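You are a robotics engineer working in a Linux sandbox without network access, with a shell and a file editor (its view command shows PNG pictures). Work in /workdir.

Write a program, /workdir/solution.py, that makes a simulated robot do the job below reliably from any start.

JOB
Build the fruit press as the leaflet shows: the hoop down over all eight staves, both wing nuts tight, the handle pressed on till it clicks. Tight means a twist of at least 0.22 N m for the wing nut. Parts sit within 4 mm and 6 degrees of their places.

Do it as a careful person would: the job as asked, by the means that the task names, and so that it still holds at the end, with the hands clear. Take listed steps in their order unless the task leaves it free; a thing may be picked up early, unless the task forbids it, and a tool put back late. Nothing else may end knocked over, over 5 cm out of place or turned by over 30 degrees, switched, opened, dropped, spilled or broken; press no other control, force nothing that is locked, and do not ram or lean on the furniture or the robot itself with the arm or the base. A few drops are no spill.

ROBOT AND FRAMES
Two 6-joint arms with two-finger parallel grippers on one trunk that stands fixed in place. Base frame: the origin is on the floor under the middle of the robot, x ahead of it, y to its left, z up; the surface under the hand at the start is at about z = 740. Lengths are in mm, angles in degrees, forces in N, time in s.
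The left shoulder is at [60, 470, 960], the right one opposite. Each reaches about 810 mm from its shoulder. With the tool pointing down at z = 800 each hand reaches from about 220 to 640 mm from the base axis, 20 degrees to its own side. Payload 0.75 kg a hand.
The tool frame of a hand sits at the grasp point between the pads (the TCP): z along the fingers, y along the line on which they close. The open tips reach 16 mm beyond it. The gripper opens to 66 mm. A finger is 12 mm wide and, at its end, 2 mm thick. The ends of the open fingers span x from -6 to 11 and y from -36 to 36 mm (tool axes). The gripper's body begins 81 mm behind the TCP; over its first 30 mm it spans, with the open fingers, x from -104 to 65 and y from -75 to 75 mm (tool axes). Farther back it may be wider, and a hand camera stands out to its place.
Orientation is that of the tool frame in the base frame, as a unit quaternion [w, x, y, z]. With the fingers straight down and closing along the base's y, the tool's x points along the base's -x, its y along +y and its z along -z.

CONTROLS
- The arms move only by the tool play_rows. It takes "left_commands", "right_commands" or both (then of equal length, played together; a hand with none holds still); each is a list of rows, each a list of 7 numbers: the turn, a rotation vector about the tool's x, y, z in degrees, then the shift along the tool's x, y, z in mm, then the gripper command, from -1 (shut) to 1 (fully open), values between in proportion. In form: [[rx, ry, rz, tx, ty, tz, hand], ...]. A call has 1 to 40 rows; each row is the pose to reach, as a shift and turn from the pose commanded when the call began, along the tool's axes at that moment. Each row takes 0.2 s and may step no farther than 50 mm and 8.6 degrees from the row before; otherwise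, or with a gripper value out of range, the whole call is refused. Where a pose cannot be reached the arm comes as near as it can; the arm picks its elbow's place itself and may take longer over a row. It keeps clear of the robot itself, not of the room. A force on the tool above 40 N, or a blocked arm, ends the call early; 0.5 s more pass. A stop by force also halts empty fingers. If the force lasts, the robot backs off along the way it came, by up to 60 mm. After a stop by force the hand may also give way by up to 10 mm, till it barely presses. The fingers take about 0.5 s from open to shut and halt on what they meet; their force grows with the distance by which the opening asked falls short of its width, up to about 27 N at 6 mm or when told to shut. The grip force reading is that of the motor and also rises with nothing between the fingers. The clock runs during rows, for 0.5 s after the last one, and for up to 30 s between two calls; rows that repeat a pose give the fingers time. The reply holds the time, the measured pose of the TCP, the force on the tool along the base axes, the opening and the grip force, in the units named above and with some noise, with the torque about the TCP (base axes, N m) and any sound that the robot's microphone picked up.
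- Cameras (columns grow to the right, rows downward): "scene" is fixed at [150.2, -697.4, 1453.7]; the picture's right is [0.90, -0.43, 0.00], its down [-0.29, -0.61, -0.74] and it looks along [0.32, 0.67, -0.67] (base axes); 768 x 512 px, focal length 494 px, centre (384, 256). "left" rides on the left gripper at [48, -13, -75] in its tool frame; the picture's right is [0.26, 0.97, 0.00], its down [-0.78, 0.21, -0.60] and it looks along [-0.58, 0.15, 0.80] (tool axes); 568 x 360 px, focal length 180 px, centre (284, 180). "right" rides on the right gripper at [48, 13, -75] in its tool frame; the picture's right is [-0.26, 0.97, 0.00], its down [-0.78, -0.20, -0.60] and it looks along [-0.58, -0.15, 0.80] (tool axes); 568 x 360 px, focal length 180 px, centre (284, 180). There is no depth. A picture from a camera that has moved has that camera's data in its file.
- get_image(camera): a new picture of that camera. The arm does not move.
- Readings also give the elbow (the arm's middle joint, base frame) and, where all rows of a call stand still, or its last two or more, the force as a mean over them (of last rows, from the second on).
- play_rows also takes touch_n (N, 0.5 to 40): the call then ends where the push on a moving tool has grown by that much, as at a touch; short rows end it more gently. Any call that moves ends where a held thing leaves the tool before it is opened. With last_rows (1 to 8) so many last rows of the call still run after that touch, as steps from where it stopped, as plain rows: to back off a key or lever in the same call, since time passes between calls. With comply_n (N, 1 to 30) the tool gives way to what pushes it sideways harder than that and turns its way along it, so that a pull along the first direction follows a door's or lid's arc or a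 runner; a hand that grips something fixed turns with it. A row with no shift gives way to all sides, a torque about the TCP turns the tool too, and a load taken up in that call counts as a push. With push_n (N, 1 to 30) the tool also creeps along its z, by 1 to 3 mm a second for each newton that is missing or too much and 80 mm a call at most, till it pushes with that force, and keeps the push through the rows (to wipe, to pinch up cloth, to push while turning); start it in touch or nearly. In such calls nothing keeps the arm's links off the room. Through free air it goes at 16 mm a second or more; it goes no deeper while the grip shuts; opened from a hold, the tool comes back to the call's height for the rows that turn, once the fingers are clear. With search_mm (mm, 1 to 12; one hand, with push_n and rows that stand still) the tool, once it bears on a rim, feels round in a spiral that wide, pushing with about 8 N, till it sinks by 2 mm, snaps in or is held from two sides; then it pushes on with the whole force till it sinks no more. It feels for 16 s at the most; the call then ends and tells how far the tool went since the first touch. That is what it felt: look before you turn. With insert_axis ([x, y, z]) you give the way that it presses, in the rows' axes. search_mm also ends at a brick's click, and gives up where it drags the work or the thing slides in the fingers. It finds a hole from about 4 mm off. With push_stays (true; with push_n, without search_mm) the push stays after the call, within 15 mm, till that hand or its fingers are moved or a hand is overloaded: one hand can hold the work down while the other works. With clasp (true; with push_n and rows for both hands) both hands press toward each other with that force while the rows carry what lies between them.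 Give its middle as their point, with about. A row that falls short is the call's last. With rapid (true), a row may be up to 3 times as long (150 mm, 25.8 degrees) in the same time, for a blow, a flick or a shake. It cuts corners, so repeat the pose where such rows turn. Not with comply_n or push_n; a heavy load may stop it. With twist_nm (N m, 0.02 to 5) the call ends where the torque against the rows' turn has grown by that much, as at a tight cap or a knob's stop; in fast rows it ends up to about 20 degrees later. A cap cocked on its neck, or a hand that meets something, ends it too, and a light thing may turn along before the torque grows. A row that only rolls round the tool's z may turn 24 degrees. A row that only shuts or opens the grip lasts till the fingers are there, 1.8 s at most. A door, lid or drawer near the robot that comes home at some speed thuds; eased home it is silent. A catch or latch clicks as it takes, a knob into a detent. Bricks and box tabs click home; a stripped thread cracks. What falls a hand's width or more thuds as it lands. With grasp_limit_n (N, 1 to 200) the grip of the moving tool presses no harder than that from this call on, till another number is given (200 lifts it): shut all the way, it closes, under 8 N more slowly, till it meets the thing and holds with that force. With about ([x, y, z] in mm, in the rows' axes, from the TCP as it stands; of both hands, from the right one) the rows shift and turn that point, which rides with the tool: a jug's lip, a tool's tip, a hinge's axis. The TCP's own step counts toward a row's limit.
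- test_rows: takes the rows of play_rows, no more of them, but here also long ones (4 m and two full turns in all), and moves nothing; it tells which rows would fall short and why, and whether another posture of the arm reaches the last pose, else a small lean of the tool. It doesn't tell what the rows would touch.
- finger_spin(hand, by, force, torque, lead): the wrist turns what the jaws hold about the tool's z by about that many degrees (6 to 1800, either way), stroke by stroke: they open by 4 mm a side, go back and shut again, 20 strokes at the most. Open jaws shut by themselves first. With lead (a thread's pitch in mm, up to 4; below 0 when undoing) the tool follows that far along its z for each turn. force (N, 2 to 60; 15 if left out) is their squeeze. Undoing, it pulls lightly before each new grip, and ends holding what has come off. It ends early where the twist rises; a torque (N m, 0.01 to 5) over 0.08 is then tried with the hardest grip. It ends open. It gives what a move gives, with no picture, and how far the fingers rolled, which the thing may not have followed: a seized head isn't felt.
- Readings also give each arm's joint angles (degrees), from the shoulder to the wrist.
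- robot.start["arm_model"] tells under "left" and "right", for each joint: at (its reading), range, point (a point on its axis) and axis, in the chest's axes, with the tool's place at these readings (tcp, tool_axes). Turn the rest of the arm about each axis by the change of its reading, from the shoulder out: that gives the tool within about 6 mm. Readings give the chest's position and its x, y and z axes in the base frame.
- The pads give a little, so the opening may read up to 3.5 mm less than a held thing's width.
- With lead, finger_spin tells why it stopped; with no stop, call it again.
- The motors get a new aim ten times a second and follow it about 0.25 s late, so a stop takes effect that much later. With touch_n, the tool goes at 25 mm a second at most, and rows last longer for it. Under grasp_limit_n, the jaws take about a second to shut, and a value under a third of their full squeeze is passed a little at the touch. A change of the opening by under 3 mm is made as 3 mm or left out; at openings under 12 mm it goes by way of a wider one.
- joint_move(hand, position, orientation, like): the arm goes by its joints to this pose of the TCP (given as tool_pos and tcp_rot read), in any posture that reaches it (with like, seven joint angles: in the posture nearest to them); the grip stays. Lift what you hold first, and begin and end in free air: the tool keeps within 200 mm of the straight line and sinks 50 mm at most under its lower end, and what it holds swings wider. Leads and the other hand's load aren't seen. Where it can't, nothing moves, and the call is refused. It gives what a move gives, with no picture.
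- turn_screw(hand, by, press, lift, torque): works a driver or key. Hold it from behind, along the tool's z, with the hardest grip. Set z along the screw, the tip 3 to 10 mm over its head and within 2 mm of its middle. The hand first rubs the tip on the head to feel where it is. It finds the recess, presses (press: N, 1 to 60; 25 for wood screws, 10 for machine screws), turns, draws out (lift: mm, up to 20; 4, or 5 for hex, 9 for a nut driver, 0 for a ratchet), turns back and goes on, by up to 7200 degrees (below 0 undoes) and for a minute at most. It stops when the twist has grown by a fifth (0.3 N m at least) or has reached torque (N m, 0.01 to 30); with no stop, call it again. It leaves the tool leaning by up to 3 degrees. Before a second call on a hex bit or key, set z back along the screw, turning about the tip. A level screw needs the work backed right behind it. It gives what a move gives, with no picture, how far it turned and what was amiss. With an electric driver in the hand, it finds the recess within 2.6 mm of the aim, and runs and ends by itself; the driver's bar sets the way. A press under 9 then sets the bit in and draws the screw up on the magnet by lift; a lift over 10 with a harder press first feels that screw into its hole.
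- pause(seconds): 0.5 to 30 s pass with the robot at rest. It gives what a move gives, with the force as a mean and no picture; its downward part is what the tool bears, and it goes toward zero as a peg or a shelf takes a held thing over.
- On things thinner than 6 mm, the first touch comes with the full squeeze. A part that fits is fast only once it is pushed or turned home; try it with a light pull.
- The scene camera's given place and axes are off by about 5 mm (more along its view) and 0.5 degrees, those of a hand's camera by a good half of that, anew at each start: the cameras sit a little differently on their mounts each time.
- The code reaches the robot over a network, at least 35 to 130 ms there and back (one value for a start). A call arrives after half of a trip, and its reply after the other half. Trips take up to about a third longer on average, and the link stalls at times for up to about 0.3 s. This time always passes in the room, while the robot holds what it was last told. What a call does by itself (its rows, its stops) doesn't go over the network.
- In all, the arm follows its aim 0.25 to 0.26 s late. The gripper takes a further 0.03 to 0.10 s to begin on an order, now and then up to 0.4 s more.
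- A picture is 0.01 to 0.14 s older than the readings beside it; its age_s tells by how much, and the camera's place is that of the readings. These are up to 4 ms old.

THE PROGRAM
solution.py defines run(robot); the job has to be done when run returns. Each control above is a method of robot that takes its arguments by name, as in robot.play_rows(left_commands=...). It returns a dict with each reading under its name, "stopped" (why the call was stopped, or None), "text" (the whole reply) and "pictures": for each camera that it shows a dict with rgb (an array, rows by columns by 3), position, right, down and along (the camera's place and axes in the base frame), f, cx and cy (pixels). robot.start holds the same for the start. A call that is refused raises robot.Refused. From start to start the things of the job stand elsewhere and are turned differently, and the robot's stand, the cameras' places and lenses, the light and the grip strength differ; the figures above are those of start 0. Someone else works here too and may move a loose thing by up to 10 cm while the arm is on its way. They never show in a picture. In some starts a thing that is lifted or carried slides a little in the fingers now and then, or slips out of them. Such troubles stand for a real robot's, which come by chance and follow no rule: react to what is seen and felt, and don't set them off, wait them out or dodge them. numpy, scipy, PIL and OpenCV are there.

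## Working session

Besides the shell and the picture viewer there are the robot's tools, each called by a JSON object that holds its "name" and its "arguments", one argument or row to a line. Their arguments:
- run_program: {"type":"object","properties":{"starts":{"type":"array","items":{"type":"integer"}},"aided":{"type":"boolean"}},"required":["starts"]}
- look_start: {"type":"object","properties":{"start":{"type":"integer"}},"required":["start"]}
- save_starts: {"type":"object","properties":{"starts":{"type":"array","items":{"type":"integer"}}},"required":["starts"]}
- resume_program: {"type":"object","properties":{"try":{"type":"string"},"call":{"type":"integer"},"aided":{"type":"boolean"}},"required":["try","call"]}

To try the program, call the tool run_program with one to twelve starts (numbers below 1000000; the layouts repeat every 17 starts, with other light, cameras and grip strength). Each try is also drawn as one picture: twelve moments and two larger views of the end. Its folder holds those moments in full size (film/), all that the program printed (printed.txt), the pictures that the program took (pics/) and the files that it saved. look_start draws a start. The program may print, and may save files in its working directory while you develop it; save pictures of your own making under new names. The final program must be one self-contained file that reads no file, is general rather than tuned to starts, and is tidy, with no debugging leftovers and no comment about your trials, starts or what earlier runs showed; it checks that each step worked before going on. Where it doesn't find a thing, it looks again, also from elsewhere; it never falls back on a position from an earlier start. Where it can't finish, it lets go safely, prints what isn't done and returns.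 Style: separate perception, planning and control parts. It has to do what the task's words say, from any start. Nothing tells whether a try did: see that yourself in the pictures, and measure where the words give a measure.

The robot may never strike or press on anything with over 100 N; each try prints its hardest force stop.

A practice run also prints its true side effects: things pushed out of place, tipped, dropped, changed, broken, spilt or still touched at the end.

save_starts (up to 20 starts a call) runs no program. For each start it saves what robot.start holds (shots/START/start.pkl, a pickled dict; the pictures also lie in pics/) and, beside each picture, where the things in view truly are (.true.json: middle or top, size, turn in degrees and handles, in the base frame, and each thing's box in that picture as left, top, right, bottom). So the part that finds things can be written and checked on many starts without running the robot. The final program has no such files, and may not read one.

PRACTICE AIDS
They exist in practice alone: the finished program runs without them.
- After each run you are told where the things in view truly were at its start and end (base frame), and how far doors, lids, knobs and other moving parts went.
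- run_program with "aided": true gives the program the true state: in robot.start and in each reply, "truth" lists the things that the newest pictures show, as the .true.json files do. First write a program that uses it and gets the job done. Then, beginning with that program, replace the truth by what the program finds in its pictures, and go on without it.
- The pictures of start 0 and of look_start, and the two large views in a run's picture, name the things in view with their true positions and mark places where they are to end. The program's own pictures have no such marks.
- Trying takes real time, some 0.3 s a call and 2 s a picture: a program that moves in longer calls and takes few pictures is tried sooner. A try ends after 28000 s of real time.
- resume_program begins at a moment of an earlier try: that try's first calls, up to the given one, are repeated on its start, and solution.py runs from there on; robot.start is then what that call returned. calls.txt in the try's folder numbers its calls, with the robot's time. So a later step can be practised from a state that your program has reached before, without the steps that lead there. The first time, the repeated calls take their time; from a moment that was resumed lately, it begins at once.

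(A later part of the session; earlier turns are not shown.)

View /workdir/v/m0.png

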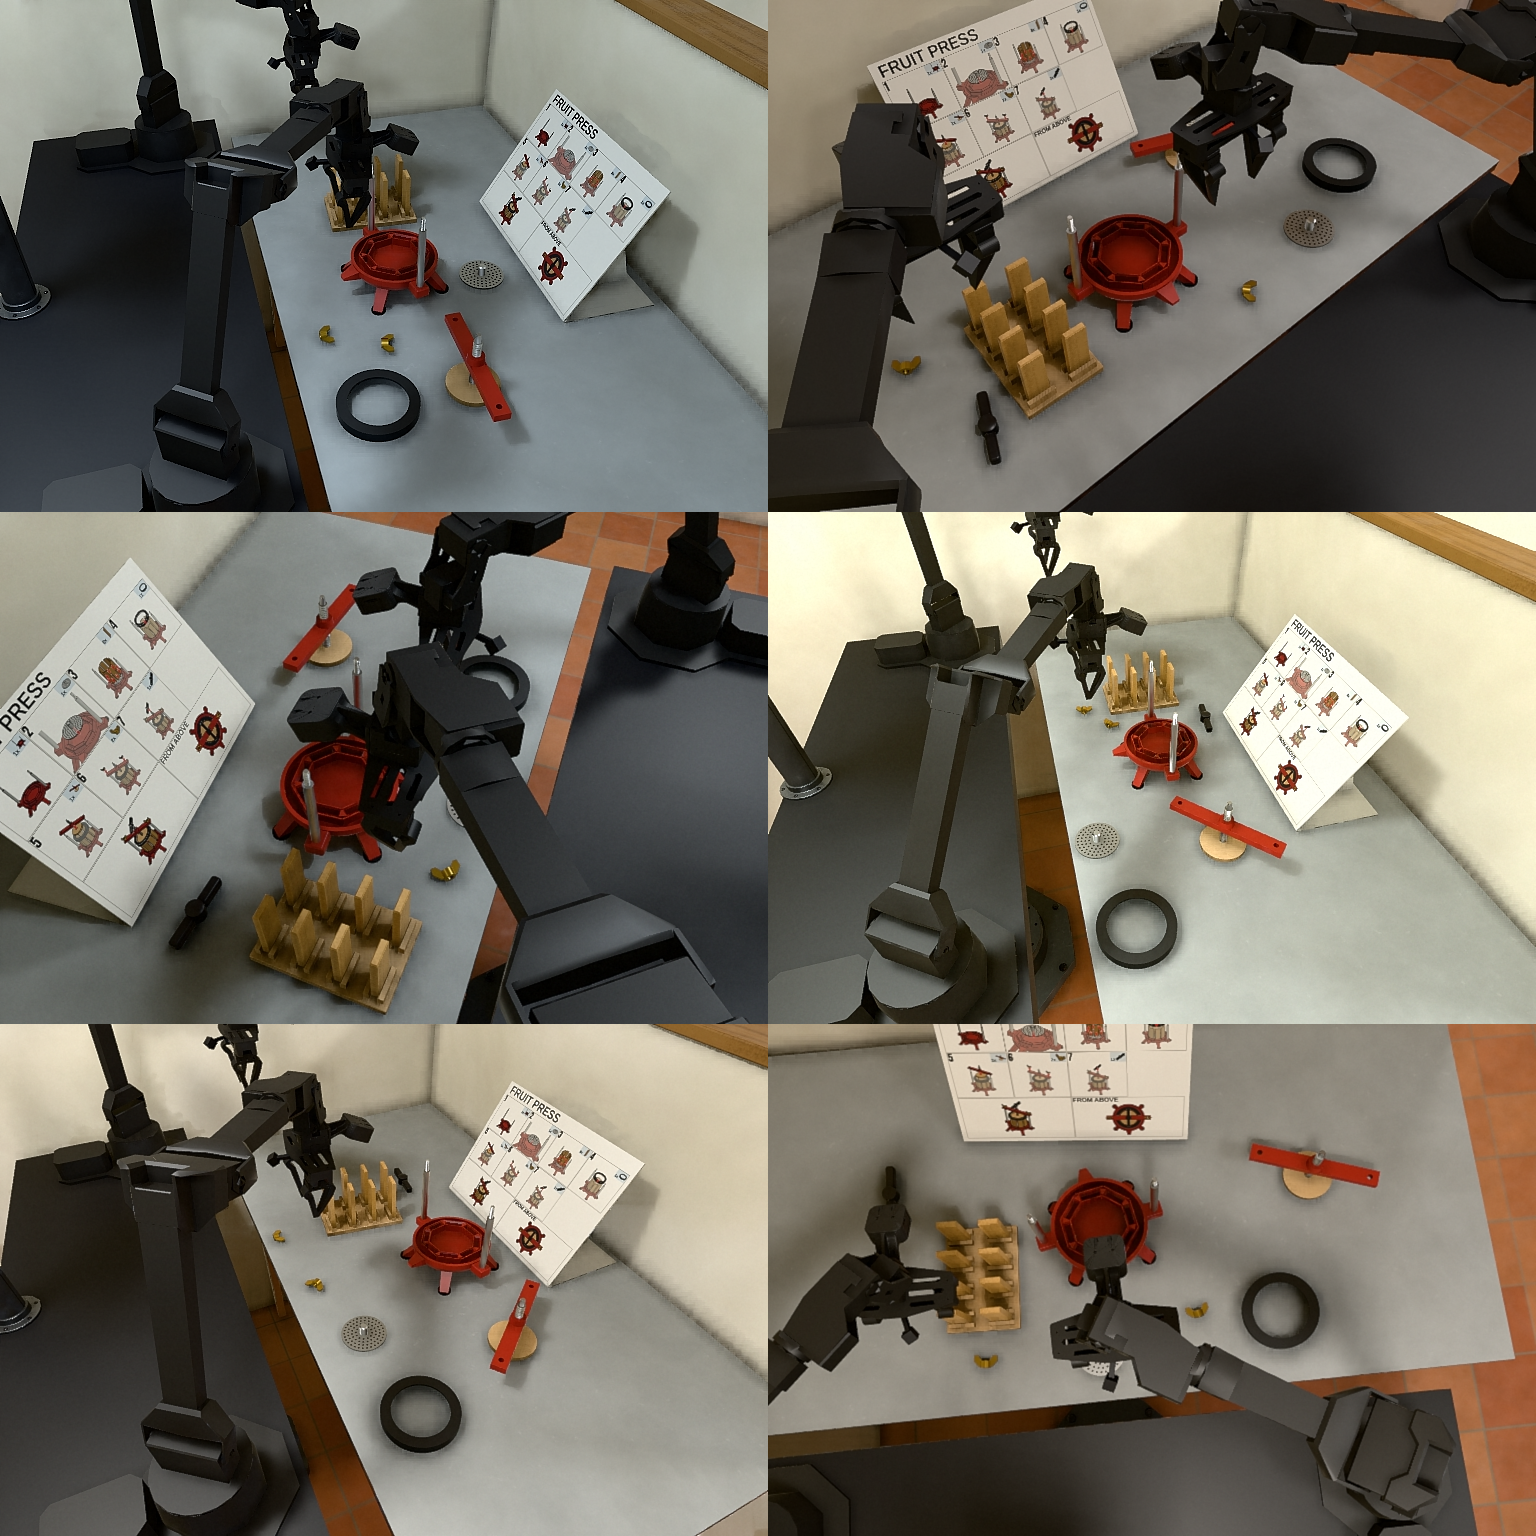

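View /workdir/v/leaf.png

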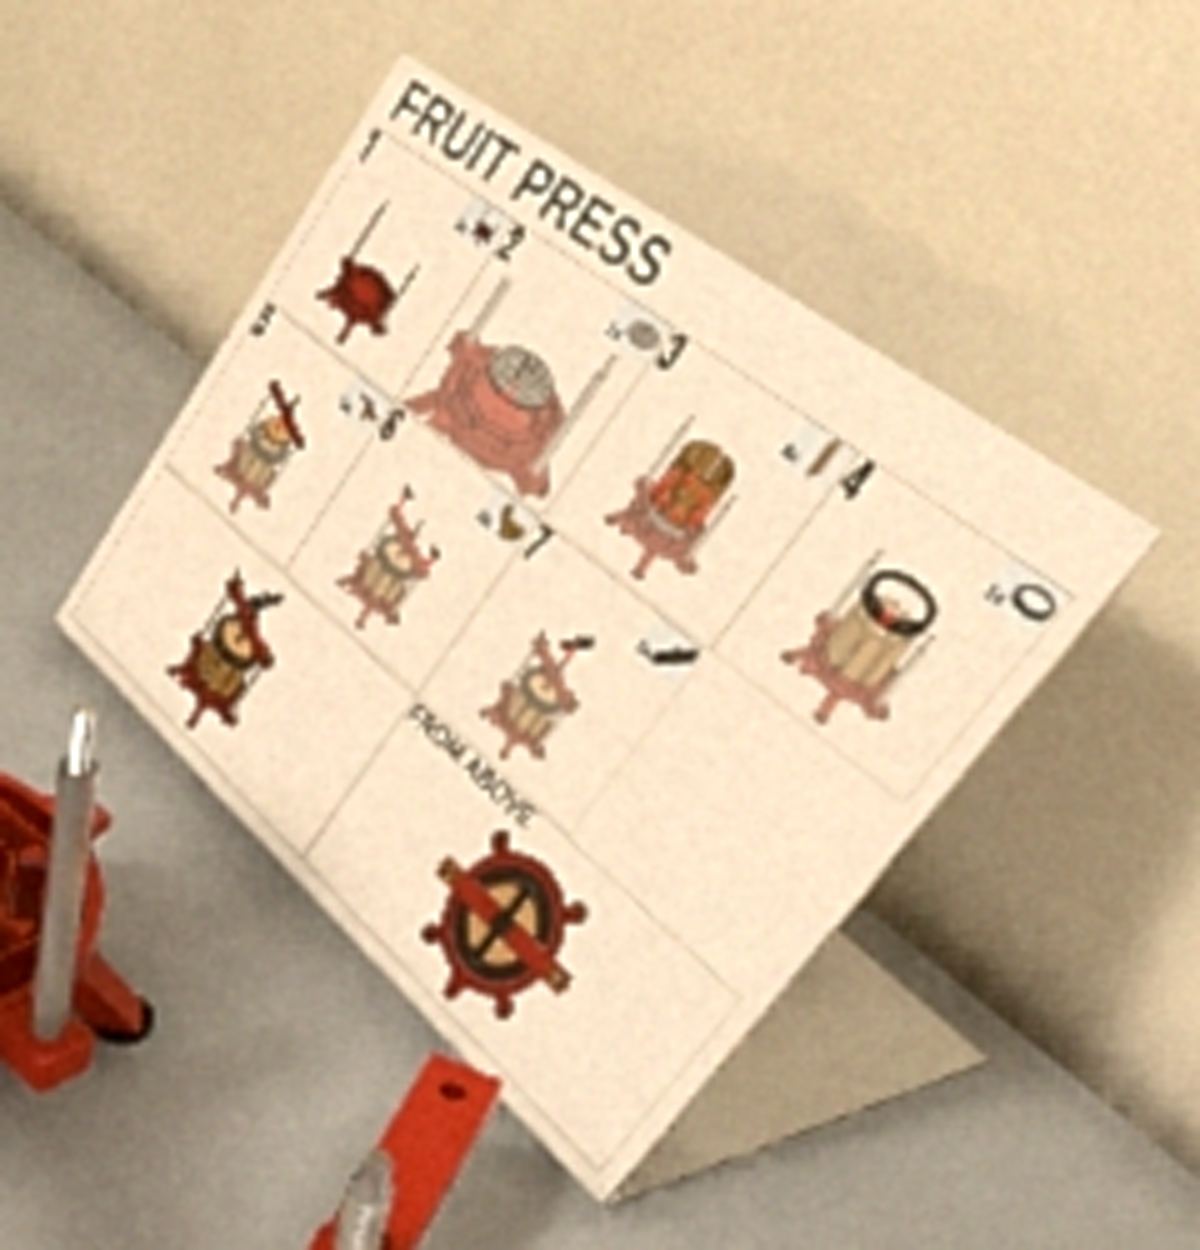

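View /workdir/v/m1.png

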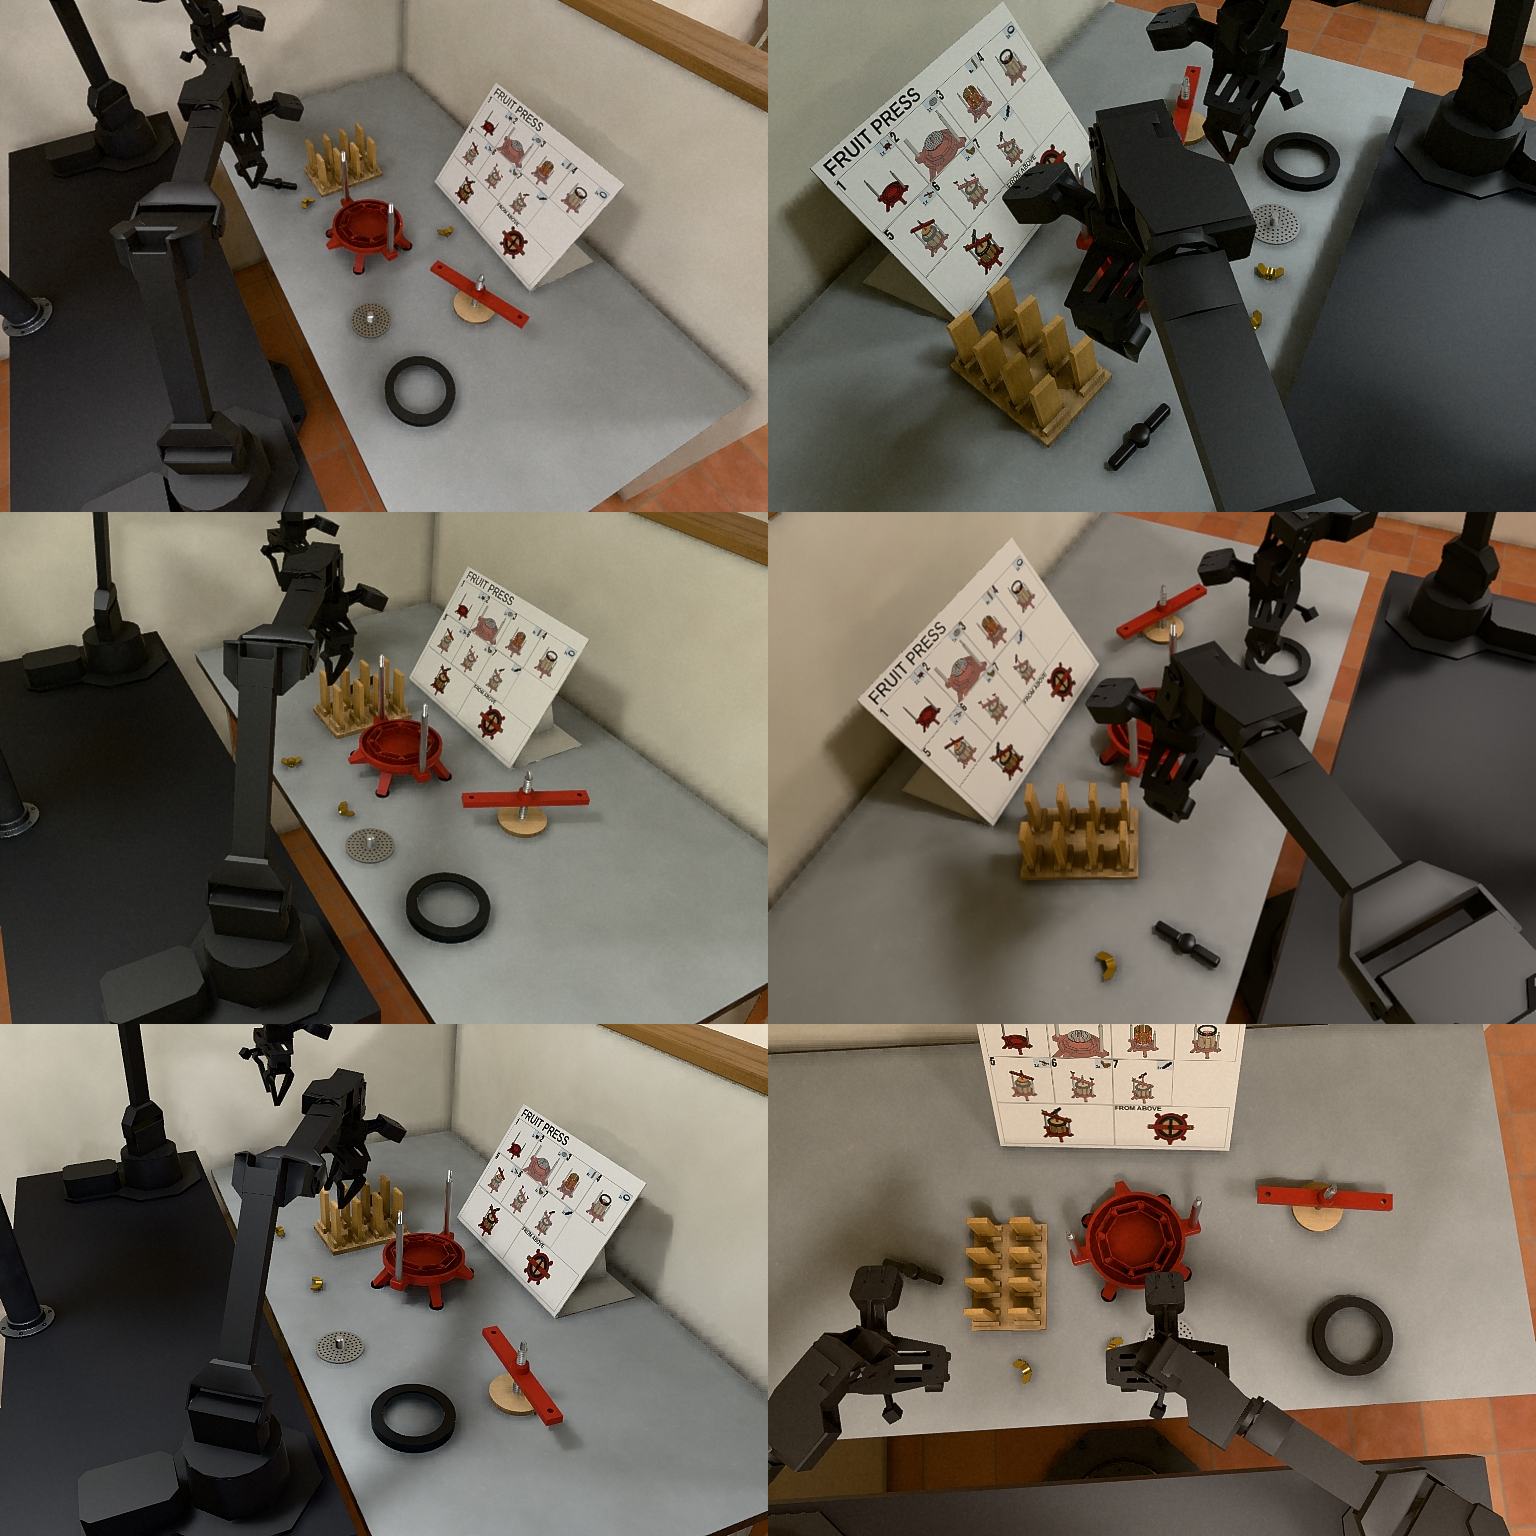

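{"name": "look_start", "arguments": {
  "start": 8
}}

```text
t: 0.0
left_tool_pos: [310.1, 171.1, 1069.7]
left_tcp_rot: [-0.006, 0.001, 1.0, 0.007]
left_contact_force: [0.2, 0.8, 0.0]
left_wrist_torque: [0.01, 0.0, -0.03]
left_finger_gap: 66.1
left_grip_force: 0.1
left_joint angles: [50.1, 6.7, 0.0, 79.8, 0.1, 94.7, 49.9]
left_elbow: [120.0, 398.1, 1251.2]
right_tool_pos: [333.7, -113.6, 1050.1]
right_tcp_rot: [-0.007, -0.003, 1.0, -0.009]
right_contact_force: [0.0, 0.4, -0.2]
right_wrist_torque: [0.02, 0.0, 0.0]
right_finger_gap: 66.1
right_grip_force: 0.1
right_joint angles: [52.5, 19.2, 0.0, 65.8, 0.1, 96.3, 52.1]
right_elbow: [154.1, -347.2, 1224.1]
chest position: [0.1, 0.0, 960.2]
chest axes: [[1.0, 0.0, 0.0], [0.0, 1.0, 0.0], [0.0, 0.0, 1.0]]
pictures: runs/002_start8/pics/000_scene.png, runs/002_start8/pics/000_right.png, runs/002_start8/pics/000_left.png
```

View /workdir/runs/002_start8/pics/000_right.png

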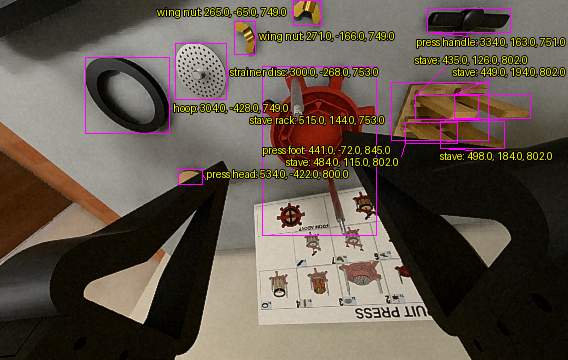

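```bash
mkdir -p /workdir/dev && cd /workdir && cat > dev/base.py <<'EOF'
import time, pickle
import numpy as np
from scipy.spatial.transform import Rotation as Rot

def T_of(R, p):
    T = np.eye(4); T[:3,:3] = R; T[:3,3] = p; return T
def quat_R(q): return Rot.from_quat([q[1],q[2],q[3],q[0]]).as_matrix()
def Rz(a): return Rot.from_euler('z', a, degrees=True).as_matrix()
def Ry(a): return Rot.from_euler('y', a, degrees=True).as_matrix()
def Rx(a): return Rot.from_euler('x', a, degrees=True).as_matrix()
DOWN = np.diag([-1.,1.,-1.])
def down(p, yaw=0, pitch=0): return T_of(Rz(yaw) @ Ry(pitch) @ DOWN, p)

class Dev:
    def __init__(s, robot):
        s.r = robot; s.last = robot.start; s.log = []; s.grip = {'left':1., 'right':1.}
        s.cmd = {h: s.pose(h) for h in ('left','right')}
    def pose(s, h): return T_of(quat_R(s.last[h+'_tcp_rot']), s.last[h+'_tool_pos'])
    def call(s, name, **k):
        t = time.time()
        r = getattr(s.r, name)(**k)
        if 'left_tool_pos' in r: s.last = r
        s.log.append((name, k, {a:b for a,b in r.items() if a!='pictures'}, time.time()-t, list(r.get('pictures',{}))))
        return r
    def rows(s, h, T, step=40, rstep=7, hold=0, frm=None):
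        D = np.linalg.inv(s.cmd[h] if frm is None else frm) @ T
        rv = Rot.from_matrix(D[:3,:3]).as_rotvec(degrees=True); p = D[:3,3]
        n = int(max(1, np.ceil(np.linalg.norm(p)/step), np.ceil(np.linalg.norm(rv)/rstep)))
        rows = [[*(rv*i/n), *(p*i/n), s.grip[h]] for i in range(1,n+1)]
        rows += [rows[-1]]*hold
        return [[float(x) for x in r] for r in rows]
    def move(s, h, T, step=40, rstep=7, hold=1, **k):
        r = s.call('play_rows', **{h+'_commands': s.rows(h,T,step,rstep,hold)}, **k)
        s.cmd[h] = T if not r['stopped'] else s.pose(h)
        E = np.linalg.inv(T) @ s.pose(h)
        print(h, 'to', T[:3,3].round(1), 'err', (s.pose(h)[:3,3]-T[:3,3]).round(1), Rot.from_matrix(E[:3,:3]).as_rotvec(degrees=True).round(1), 'F', r[h+'_contact_force'], 'gap', r[h+'_finger_gap'], r['stopped'], 't', r['t'], list(r.get('pictures',{})))
        return r
    def setgrip(s, h, g, n=3, **k):
        s.grip[h] = g
        r = s.call('play_rows', **{h+'_commands': [[0,0,0,0,0,0,g]]*n}, **k)
        print(h, 'grip', g, r[h+'_finger_gap'], r[h+'_grip_force'], r['stopped'])
        return r
    def shot(s, cam, name):
        r = s.call('get_image', camera=cam)
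        pickle.dump(r, open(f'{name}.pkl','wb'))
        return r
    def save(s): pickle.dump(s.log, open('log.pkl','wb'))
EOF
cat > dev/e1.py <<'EOF'
def run(robot):
    d = Dev(robot)
    print([k for k in robot.start], dir(robot))
    h='right'
    def look(h, name, p, dist, yaw, pitch=0):
        R = Rz(yaw) @ Ry(pitch) @ DOWN
        al = np.array([-0.58, -0.15 if h=='right' else .15, .8])
        d.move(h, T_of(R, np.array(p) - R @ al * dist))
        d.shot(h, name)
    d.move('left', down([300,400,1050]))
    d.shot('scene','scene0')
    look(h,'foot_a',[540,-41,790],200,0,0)
    look(h,'foot_b',[540,-41,790],110,0,0)
    look(h,'foot_c',[500,-41,790],60,0,20)
    look(h,'foot_d',[500,-41,790],200,0,30)
    look(h,'nut_0',[324,-25,749],200,0,0)
    for i,(yaw,pitch) in enumerate([(0,0),(60,0),(120,0),(-60,0),(0,30),(-60,-30)]):
        look(h,f'nut_{i+1}',[324,-25,749],40,yaw,pitch)
    look(h,'disc_0',[303,-124,755],70,0,0)
    look(h,'hoop_0',[345,-319,755],90,0,0)
    look(h,'hoop_1',[345,-319,755],60,0,30)
    look(h,'head_0',[570,-291,830],150,0,0)
    look(h,'head_1',[570,-291,855],40,-58,0)
    look(h,'head_2',[570,-291,855],40,-58,-35)
    look(h,'head_3',[570,-291,860],40,-58,25)
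    d.move(h, down([340,-300,1050]))
    h='left'
    look(h,'handle_0',[329,181,755],100,0,0)
    look(h,'handle_1',[329,181,755],40,0,0)
    look(h,'handle_2',[329,181,755],40,0,-30)
    look(h,'rack_0',[551,240,800],200,0,0)
    look(h,'rack_1',[486,291,830],60,-13,0)
    look(h,'rack_2',[486,291,830],60,-60,-30)
    look(h,'rack_3',[520,260,850],70,-13,30)
    d.move(h, down([400,300,1050]))
    d.shot('scene','scene1')
    d.save()
    for l in d.log: print(l[0], round(l[3],2), l[4])
    print(d.log[0][2]['text'])
EOF
cat dev/base.py dev/e1.py > solution.py
```

```text
(no output)
```

{"name": "run_program", "arguments": {
  "starts": [0],
  "aided": true
}}

```text
start 0: the program ran to its end; ended at 62 s after 55 calls; force stops 1, the hardest at 48 N; side effects: none; picture: runs/003_start0/film.png
truly, at the start (base frame, mm): press foot middle [540.0, -41.0, 845.0], turned 98.0 degrees; strainer disc middle [303.0, -124.0, 753.0], turned -71.0 degrees; stave middle [486.0, 291.0, 802.0], turned -103.0 degrees; stave middle [535.0, 279.0, 802.0], turned -103.0 degrees; stave middle [583.0, 268.0, 802.0], turned -103.0 degrees; stave middle [632.0, 256.0, 802.0], turned -103.0 degrees; stave middle [470.0, 223.0, 802.0], turned -103.0 degrees; stave middle [518.0, 211.0, 802.0], turned -103.0 degrees; stave middle [567.0, 200.0, 802.0], turned -103.0 degrees; stave middle [615.0, 188.0, 802.0], turned -103.0 degrees; hoop middle [345.0, -319.0, 749.0], turned 178.0 degrees; press head middle [570.0, -291.0, 800.0], turned 32.0 degrees; wing nut middle [324.0, -25.0, 749.0], turned 119.0 degrees; wing nut middle [561.0, 119.0, 749.0], turned -157.0 degrees; press handle middle [329.0, 181.0, 751.0], turned 97.0 degrees; stave rack middle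 [551.0, 240.0, 753.0], turned -103.0 degrees
truly, at the end (base frame, mm): press foot middle [540.0, -41.0, 845.0], turned 98.0 degrees; strainer disc middle [303.0, -124.0, 753.0], turned -71.0 degrees; stave middle [486.0, 291.0, 802.0], turned -103.0 degrees; stave middle [535.0, 279.0, 802.0], turned -103.0 degrees; stave middle [583.0, 268.0, 802.0], turned -103.0 degrees; stave middle [632.0, 256.0, 802.0], turned -103.0 degrees; stave middle [470.0, 223.0, 802.0], turned -103.0 degrees; stave middle [518.0, 211.0, 802.0], turned -103.0 degrees; stave middle [567.0, 200.0, 802.0], turned -103.0 degrees; stave middle [615.0, 188.0, 802.0], turned -103.0 degrees; hoop middle [384.0, -278.0, 749.0], turned 177.0 degrees; press head middle [570.0, -291.0, 800.0], turned 32.0 degrees; wing nut middle [324.0, -25.0, 749.0], turned 119.0 degrees; press handle middle [329.0, 181.0, 751.0], turned 97.0 degrees; stave rack middle [551.0, 240.0, 753.0], turned -103.0 degrees
66.0 None t 51.4 []
left to [435. 210. 960.] err [0.1 2.2 0.8] [-0.5  0.3 -0.2] F [-6.0, 3.2, -1.2] gap 66.0 None t 53.4 []
left to [450.1 290.1 878. ] err [ 4.6 -2.4  4.6] [ 0.  -0.7 -0.5] F [1.7, -0.5, 2.1] gap 66.0 None t 54.8 []
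left to [451.1 333.4 854.2] err [ 4.3 -4.6 -0.6] [ 0.1 -0.   0. ] F [3.6, -0.5, 0.4] gap 66.0 None t 57.2 []
left to [510.7 251.4 918.8] err [ 13.9  -2.1 -10.8] [ 1.  -7.4  2.2] F [-18.0, 7.6, -8.6] gap 66.0 None t 60.0 []
left to [ 400.  300. 1050.] err [ -0.1   6.  -12.1] [ 1.7 -2.2  1.8] F [6.5, -1.9, 1.9] gap 66.0 None t 61.9 []
play_rows 1.01 []
get_image 0.76 ['scene']
play_rows 1.17 []
get_image 0.47 ['right']
play_rows 0.95 []
get_image 0.42 ['right']
play_rows 0.54 []
get_image 0.42 ['right']
play_rows 0.59 []
get_image 0.39 ['right']
play_rows 1.82 []
get_image 0.5 ['right']
play_rows 1.22 []
get_image 0.39 ['right']
play_rows 1.63 []
get_image 0.42 ['right']
play_rows 1.69 []
get_image 0.54 ['right']
play_rows 3.81 []
get_image 0.52 ['right']
play_rows 1.89 []
get_image 0.39 ['right']
play_rows 2.23 []
get_image 0.66 ['right']
play_rows 1.93 []
get_image 0.38 ['right']
play_rows 1.67 []
get_image 0.43 ['right']
play_rows 1.4 []
get_image 0.52 ['right']
play_rows 1.55 []
get_image 0.41 ['right']
play_rows 1.79 []
get_image 0.39 ['right']
play_rows 1.15 []
get_image 0.51 ['right']
play_rows 1.98 []
get_image 0.39 ['right']
play_rows 1.79 []
play_rows 2.08 []
get_image 0.4 ['left']
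play_rows 0.8 []
get_image 0.37 ['left']
play_rows 1.21 []
get_image 0.5 ['left']
play_rows 1.29 []
get_image 0.38 ['left']
play_rows 0.92 []
get_image 0.36 ['left']
play_rows 1.56 []
get_image 0.56 ['left']
play_rows 1.76 []
get_image 0.37 ['left']
play_rows 1.21 []
get_image 0.54 ['scene']
t: 1.6
left_tool_pos: [303.2, 398.0, 1050.5]
left_tcp_rot: [0.002, 0.0, 1.0, -0.001]
left_contact_force: [3.9, -1.6, 0.9]
left_wrist_torque: [0.04, -0.01, 0.05]
left_finger_gap: 66.0
left_grip_force: 0.0
left_joint angles: [16.5, -20.0, 0.0, 112.3, 0.1, 87.5, 16.4]
left_elbow: [14.9, 482.9, 1262.2]
right_tool_pos: [343.1, -80.0, 1019.5]
right_tcp_rot: [-0.006, -0.005, 1.0, -0.01]
right_contact_force: [0.9, 0.1, 1.2]
right_wrist_torque: [-0.01, 0.06, 0.03]
right_finger_gap: 66.0
right_grip_force: 0.0
right_joint angles: [54.0, 26.4, 0.0, 60.3, 0.0, 94.6, 53.4]
right_elbow: [170.0, -319.0, 1202.0]
left joints allow a turn about the tool's z of: [190.0, -160.0]
chest position: [0.3, 0.0, 960.0]
chest axes: [[1.0, 0.0, 0.0], [0.0, 1.0, 0.0], [0.0, 0.0, 1.0]]
```

```bash
cd /workdir/runs/003_start0; ls . pics | head -90 | tr '\n' ' '; head -30 printed.txt | cut -c1-900; head -5 calls.txt | cut -c1-300
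```

```text
.: calls.txt disc_0.pkl film film.png foot_a.pkl foot_b.pkl foot_c.pkl foot_d.pkl handle_0.pkl handle_1.pkl handle_2.pkl head_0.pkl head_1.pkl head_2.pkl head_3.pkl hoop_0.pkl hoop_1.pkl log.pkl nut_0.pkl nut_1.pkl nut_2.pkl nut_3.pkl nut_4.pkl nut_5.pkl nut_6.pkl pics printed.txt rack_0.pkl rack_1.pkl rack_2.pkl rack_3.pkl scene0.pkl scene1.pkl solution.py  pics: 000_left.json 000_left.png 000_right.json 000_right.png 000_scene.json 000_scene.png 002_scene.json 002_scene.png 004_right.json 004_right.png 006_right.json 006_right.png 008_right.json 008_right.png 010_right.json 010_right.png 013_right.json 013_right.png 015_right.json 015_right.png 017_right.json 017_right.png 020_right.json 020_right.png 023_right.json 023_right.png 025_right.json 025_right.png 028_right.json 028_right.png 030_right.json 030_right.png 032_right.json 032_right.png 035_right.json 035_right.png 037_right.json 037_right.png 039_right.json 039_right.png 042_right.json 042_right.png 044_right.json 044_right.png 048_left.json 048_left.png 050_left.json 050_left.png 053_left.json 053_left.png 055_left.json 055_left.png 057_left.json ['stopped', 'text', 't', 'left_tool_pos', 'left_tcp_rot', 'left_contact_force', 'left_wrist_torque', 'left_finger_gap', 'left_grip_force', 'left_joint angles', 'left_elbow', 'right_tool_pos', 'right_tcp_rot', 'right_contact_force', 'right_wrist_torque', 'right_finger_gap', 'right_grip_force', 'right_joint angles', 'right_elbow', 'chest position', 'chest axes', 'truth', 'pictures', 'arm_model'] ['Refused', '__class__', '__delattr__', '__dict__', '__dir__', '__doc__', '__eq__', '__firstlineno__', '__format__', '__ge__', '__getattr__', '__getattribute__', '__getstate__', '__gt__', '__hash__', '__init__', '__init_subclass__', '__le__', '__lt__', '__module__',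 '__ne__', '__new__', '__reduce__', '__reduce_ex__', '__repr__', '__setattr__', '__sizeof__', '__static_attributes__', '__str__', '__subclasshook__', '__weakref__', '_answer', '_n', 'start']
left to [ 300.  400. 1050.] err [ 3.2 -2.   0.5] [ 0.1 -0.2  0. ] F [3.9, -1.6, 0.9] gap 66.0 None t 1.6 []
right to [424. -11. 950.] err [-13.8  -8.    9.7] [ 0.2  0.  -0.2] F [1.9, 2.2, -0.6] gap 66.0 None t 3.4 []
right to [476.2 -24.5 878. ] err [-14.3 -13.6  12.8] [0.1 0.2 0.1] F [-4.4, -4.7, 0.0] gap 66.0 None t 4.8 []
right to [483.7 -32.  847. ] err [-21.8  -6.   43.8] [  0.1 -19.8   0.1] F [-3.9, -3.9, 0.2] gap 66.0 None t 5.6 []
right to [479.5 -11.  986.6] err [-19.5 -27.1 -89.4] [ -0.1 -29.5  -0. ] F [-4.0, -2.8, 0.2] gap 66.0 None t 6.4 []
right to [208.   5. 909.] err [ 115.4  -28.4 -151.5] [ -1.  -29.8   2.8] F [-1.4, -3.3, 4.3] gap 65.5 stopped in row 9 (right hand): the force on the tool passed its limit at 48 N (the readings are from after the stop); the commanded pose is now the measured one t 9.0 []
right to [300.8 -19.  781. ] err [-2.9 -0.2  2. ] [-0.3  0.1  0. ] F [-3.3, -6.0, 1.1] gap 66.0 None t 10.8 []
right to [307.2 -42.1 781. ] err [-3.   0.3 -6.8] [-0.2  0.7  0.1] F [3.7, 5.8, -3.3] gap 66.0 None t 13.4 []
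right to [330.4 -48.1 781. ] err [-3.8 -0.8 -0.8] [-0.6 -0.3  0. ] F [-3.9, -4.7, 1.7] gap 66.0 None t 16.0 []
right to [317.6  -1.9 781. ] err [ 1.2 -2.3  2. ] [ 0.4  0.3 -0.4] F [-3.7, -8.1, 1.9] gap 66.0 None t 22.0 []
right to [319.9 -19.  788.3] err [-3.1  2.4  1.8] [0.1 0.4 0. ] F [-6.5, -8.4, 1.5] gap 66.0 None t 24.8 []
right to [311.2   9.3 765.1] err [ 1.6 -1.6  1.3] [ 0.1  1.7 -1.1] F [1.2, 4.2, 0.5] gap 66.0 None t 28.0 []
right to [ 262.4 -113.5  811. ] err [-0.9 -1.8 -3.6] [-0.6  0.8 -0.9] F [2.8, 4.0, -2.3] gap 66.0 None t 30.9 []
right to [ 292.8 -305.5  827. ] err [ 3.4  2.1 -3.4] [-1.3  1.3 -0.9] F [3.8, 2.6, -2.2] gap 66.0 None t 32.7 []
right to [ 338.9 -310.   814. ] err [ 1.5  1.  -2.2] [-0.5  1.2 -1.7] F [-4.0, -0.9, 1.7] gap 66.0 None t 34.5 []
right to [ 483.  -268.5  950. ] err [  2.   -6.2 -11.4] [-1.4  2.4 -0.9] F [-2.5, -1.0, -2.7] gap 66.0 None t 36.5 []
right to [ 562.8 -268.1  887. ] err [ 0.5  3.7 -8.4] [ 0.8  2.2 -1.4] F [-9.4, -3.2, 0.6] gap 66.0 None t 39.0 []
right to [ 555.3 -256.1  867.9] err [ 5.2  3.  -3.7] [-0.7  2.4 -0.8] F [0.9, 0.6, 1.1] gap 66.0 None t 40.8 []
right to [ 571.1 -281.5  898.8] err [  4.1   2.4 -10.2] [ 1.1  1.9 -0.3] F [-11.4, -2.2, 0.2] gap 66.0 None t 43.4 []
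right to [ 340. -300. 1050.] err [10.1 -5.6 -5.4] [-1.6  1.3 -0.2] F [4.5, 2.9, 1.6] gap 66.0 None t 46.0 []
left to [271. 166. 835.] err [ 4.3  4.  -2. ] [-0.5 -0.2  0.2] F [-3.4, 4.4, 0.1] gap 66.0 None t 48.4 []
left to [305.8 175.  787. ] err [ 2.2 -0.4  0.2] [-0.6 -0.1 -0.2] F [-3.5, 4.7, 1.6] gap 66.0 None t 49.6 []
left to [292.9 175.  771.1] err [ 8.2 -4.1  3.3] [ 0.2 -0.5 -0.5] F [1.3, -1.5, 1.2] gap 66.0 None t 51.4 []
left to [435. 210. 960.] err [0.1 2.2 0.8] [-0.5  0.3 -0.2] F [-6.0, 3.2, -1.2] gap 66.0 None t 53.4 []
left to [450.1 290.1 878. ] err [ 4.6 -2.4  4.6] [ 0.  -0.7 -0.5] F [1.7, -0.5, 2.1] gap 66.0 None t 54.8 []
left to [451.1 333.4 854.2] err [ 4.3 -4.6 -0.6] [ 0.1 -0.   0. ] F [3.6, -0.5, 0.4] gap 66.0 None t 57.2 []
left to [510.7 251.4 918.8] err [ 13.9  -2.1 -10.8] [ 1.  -7.4  2.2] F [-18.0, 7.6, -8.6] gap 66.0 None t 60.0 []
left to [ 400.  300. 1050.] err [ -0.1   6.  -12.1] [ 1.7 -2.2  1.8] F [6.5, -1.9, 1.9] gap 66.0 None t 61.9 []
play_rows 1.01 []
1 1.6 s play_rows
2 1.6 s get_image
3 3.4 s play_rows
4 3.5 s get_image
5 4.8 s play_rows
```

View /workdir/runs/003_start0/film.png

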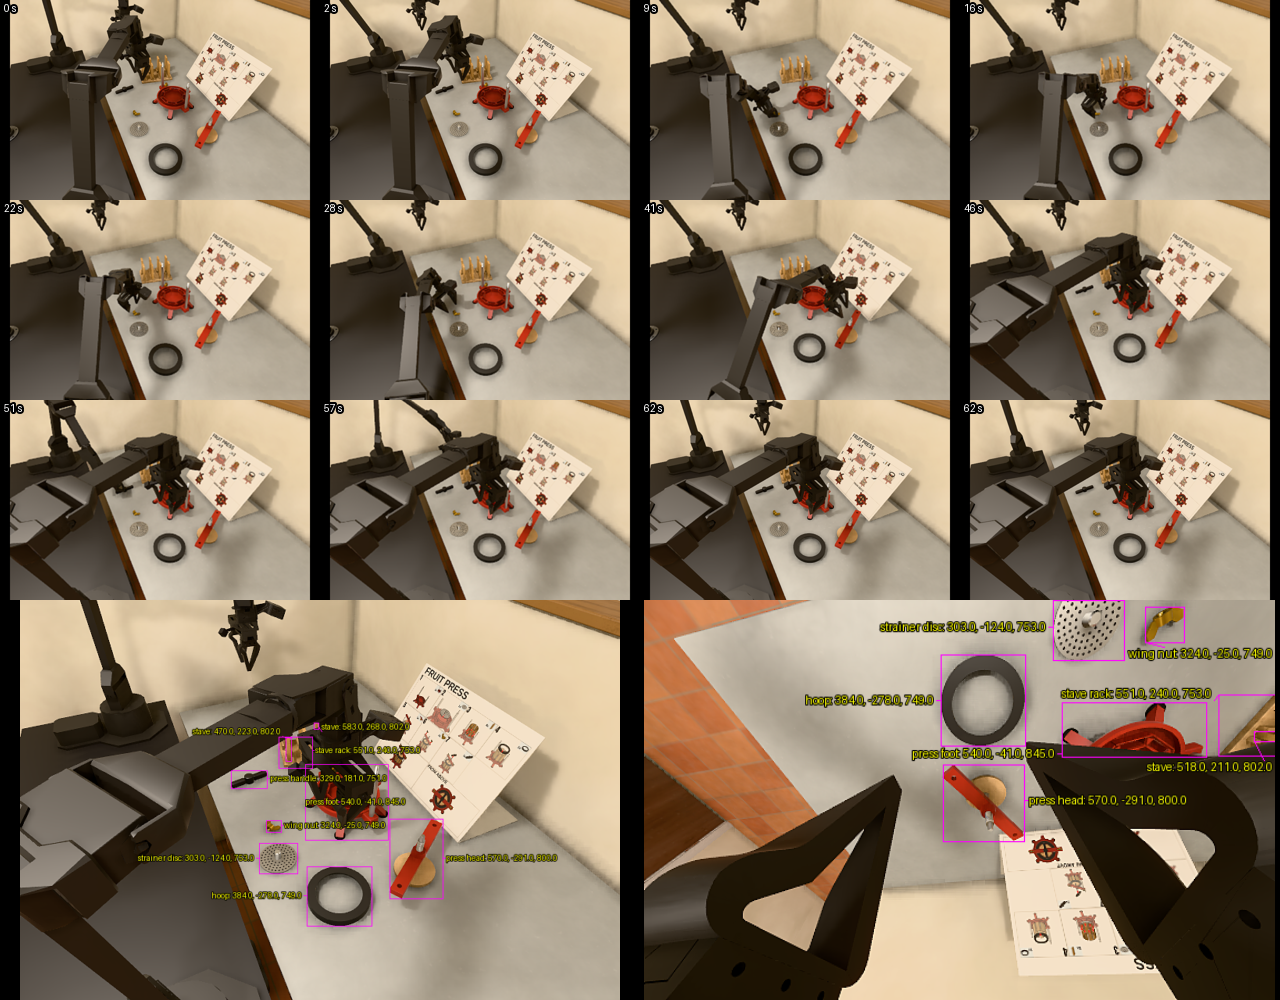

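```bash
cd /workdir && cat > dev/mont.py <<'EOF'
import sys,pickle,cv2,numpy as np,glob,os
def mont(ims,cols,out,labels=None):
    ims=[i.copy() for i in ims]
    H=max(i.shape[0] for i in ims); W=max(i.shape[1] for i in ims)
    o=[]
    for k,i in enumerate(ims):
        c=np.zeros((H,W,3),np.uint8); c[:i.shape[0],:i.shape[1]]=i
        if labels: cv2.putText(c,str(labels[k]),(3,14),0,.5,(0,255,255),1)
        o.append(c)
    while len(o)%cols: o.append(np.zeros_like(o[0]))
    cv2.imwrite(out,np.vstack([np.hstack(o[i:i+cols]) for i in range(0,len(o),cols)]))
def rd(f):
    if f.endswith('.pkl'):
        r=pickle.load(open(f,'rb')); return list(r['pictures'].values())[0]['rgb'][:,:,::-1].copy()
    return cv2.imread(f)
if __name__=='__main__':
    out,cols=sys.argv[1],int(sys.argv[2]); fs=sys.argv[3:]
    mont([rd(f) for f in fs],cols,out,[os.path.basename(f) for f in fs])
EOF
cd runs/003_start0; python3 -c "
import pickle
L=pickle.load(open('log.pkl','rb'))
for i in (2,6,8,10,12): print(L[i][1]['right_commands'][-1]); print([l for l in L[i][2]['text'].split('\n') if not l.startswith('left_') and not l.startswith('chest')])
"
python3 ../../dev/mont.py ../../v/a.png 3 foot_[abcd].pkl nut_[1-6].pkl disc_0.pkl hoop_0.pkl
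python3 ../../dev/mont.py ../../v/b.png 3 hoop_1.pkl head_*.pkl handle_*.pkl rack_*.pkl
```

```text
[-1.0312738445289107, -0.8021018790780414, 0.45834393090173803, -82.81035288847829, 69.37482747518862, 67.20765408250395, 1.0]
['t: 3.4', 'right_tool_pos: [410.2, -19.0, 959.7]', 'right_tcp_rot: [0.0, -0.002, 1.0, -0.002]', 'right_contact_force: [1.9, 2.2, -0.6]', 'right_wrist_torque: [-0.05, 0.01, -0.05]', 'right_finger_gap: 66.0', 'right_grip_force: 0.1', 'right_joint angles: [52.2, 57.4, 0.0, 15.6, 0.0, 107.2, 52.0]', 'right_elbow: [234.7, -245.0, 1072.0]', 'right hand out of reach, approached as far as the arm can: row 4 (row 4: the arm is stretched; short by 21.0 mm and 0.0 degrees)', "right joints allow a turn about the tool's z of: [120.0, -220.0]"]
[0.0, 20.0, 0.0, -7.515663676282486, -7.5, 30.99245321454316, 1.0]
['t: 5.6', 'right_tool_pos: [461.9, -38.0, 890.8]', 'right_tcp_rot: [-0.002, 0.001, 1.0, -0.001]', 'right_contact_force: [-3.9, -3.9, 0.2]', 'right_wrist_torque: [-0.02, 0.04, -0.07]', 'right_finger_gap: 66.0', 'right_grip_force: 0.1', 'right_joint angles: [47.0, 63.4, 0.0, 17.2, 0.1, 99.7, 47.1]', 'right_elbow: [261.2, -254.0, 1041.0]', 'right hand out of reach, approached as far as the arm can: row 1 (row 1: the arm is stretched; short by 11.0 mm and 7.0 degrees)', "right joints allow a turn about the tool's z of: [120.0, -220.0]"]
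[0.0, 9.999999999999996, 0.0, 51.65399092270734, 21.000000000000007, -129.7124290913173, 1.0]
['t: 6.4', 'right_tool_pos: [460.0, -38.1, 897.2]', 'right_tcp_rot: [-0.004, 0.0, 1.0, 0.001]', 'right_contact_force: [-4.0, -2.8, 0.2]', 'right_wrist_torque: [0.0, -0.05, 0.02]', 'right_finger_gap: 66.0', 'right_grip_force: 0.1', 'right_joint angles: [47.0, 63.8, 0.0, 15.2, 0.5, 101.4, 47.1]', 'right_elbow: [261.0, -254.1, 1039.1]', 'right hand out of reach, approached as far as the arm can: row 1 (row 1: the arm is stretched; short by 28.0 mm and 2.0 degrees)', "right joints allow a turn about the tool's z of: [120.0, -220.0]"]
[0.0, -29.999999999999993, 0.0, 196.37941790505607, 16.0, 202.94297694965178, 1.0]
['t: 9.0', 'right_tool_pos: [323.4, -23.4, 757.5]', 'right_tcp_rot: [0.257, 0.024, 0.966, 0.009]', 'right_contact_force: [-1.4, -3.3, 4.3]', 'right_wrist_torque: [0.27, 0.0, 0.0]', 'right_finger_gap: 65.5', 'right_grip_force: 0.0', 'right_joint angles: [69.8, 44.5, 0.0, 87.7, -41.5, 44.6, 102.0]', 'right_elbow: [147.1, -232.8, 1132.0]', "right hand out of reach, approached as far as the arm can: row 8 (row 8: the arm would meet the robot's body; short by 21.0 mm and 2.0 degrees)", "right joints allow a turn about the tool's z of: [70.0, -140.0]", 'stops so far: 1, the hardest at 48 N', 'stopped in row 9 (right hand): the force on the tool passed its limit at 48 N (the readings are from after the stop); the commanded pose is now the measured one']
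[1.043222115403782, 29.789787073196898, -2.7819256410767528, 8.152767881967634, 4.1493286073478135, -31.60198487391267, 1.0]
['t: 10.8', 'right_tool_pos: [297.9, -19.2, 783.0]', 'right_tcp_rot: [-0.001, 0.0, 1.0, 0.003]', 'right_contact_force: [-3.3, -6.0, 1.1]', 'right_wrist_torque: [0.03, -0.05, -0.04]', 'right_finger_gap: 66.0', 'right_grip_force: 0.0', 'right_joint angles: [62.1, 43.8, 0.0, 76.7, 0.3, 59.3, 61.9]', 'right_elbow: [176.8, -248.1, 1135.0]', "right joints allow a turn about the tool's z of: [110.0, -230.0]", 'stops so far: 1, the hardest at 48 N']
```

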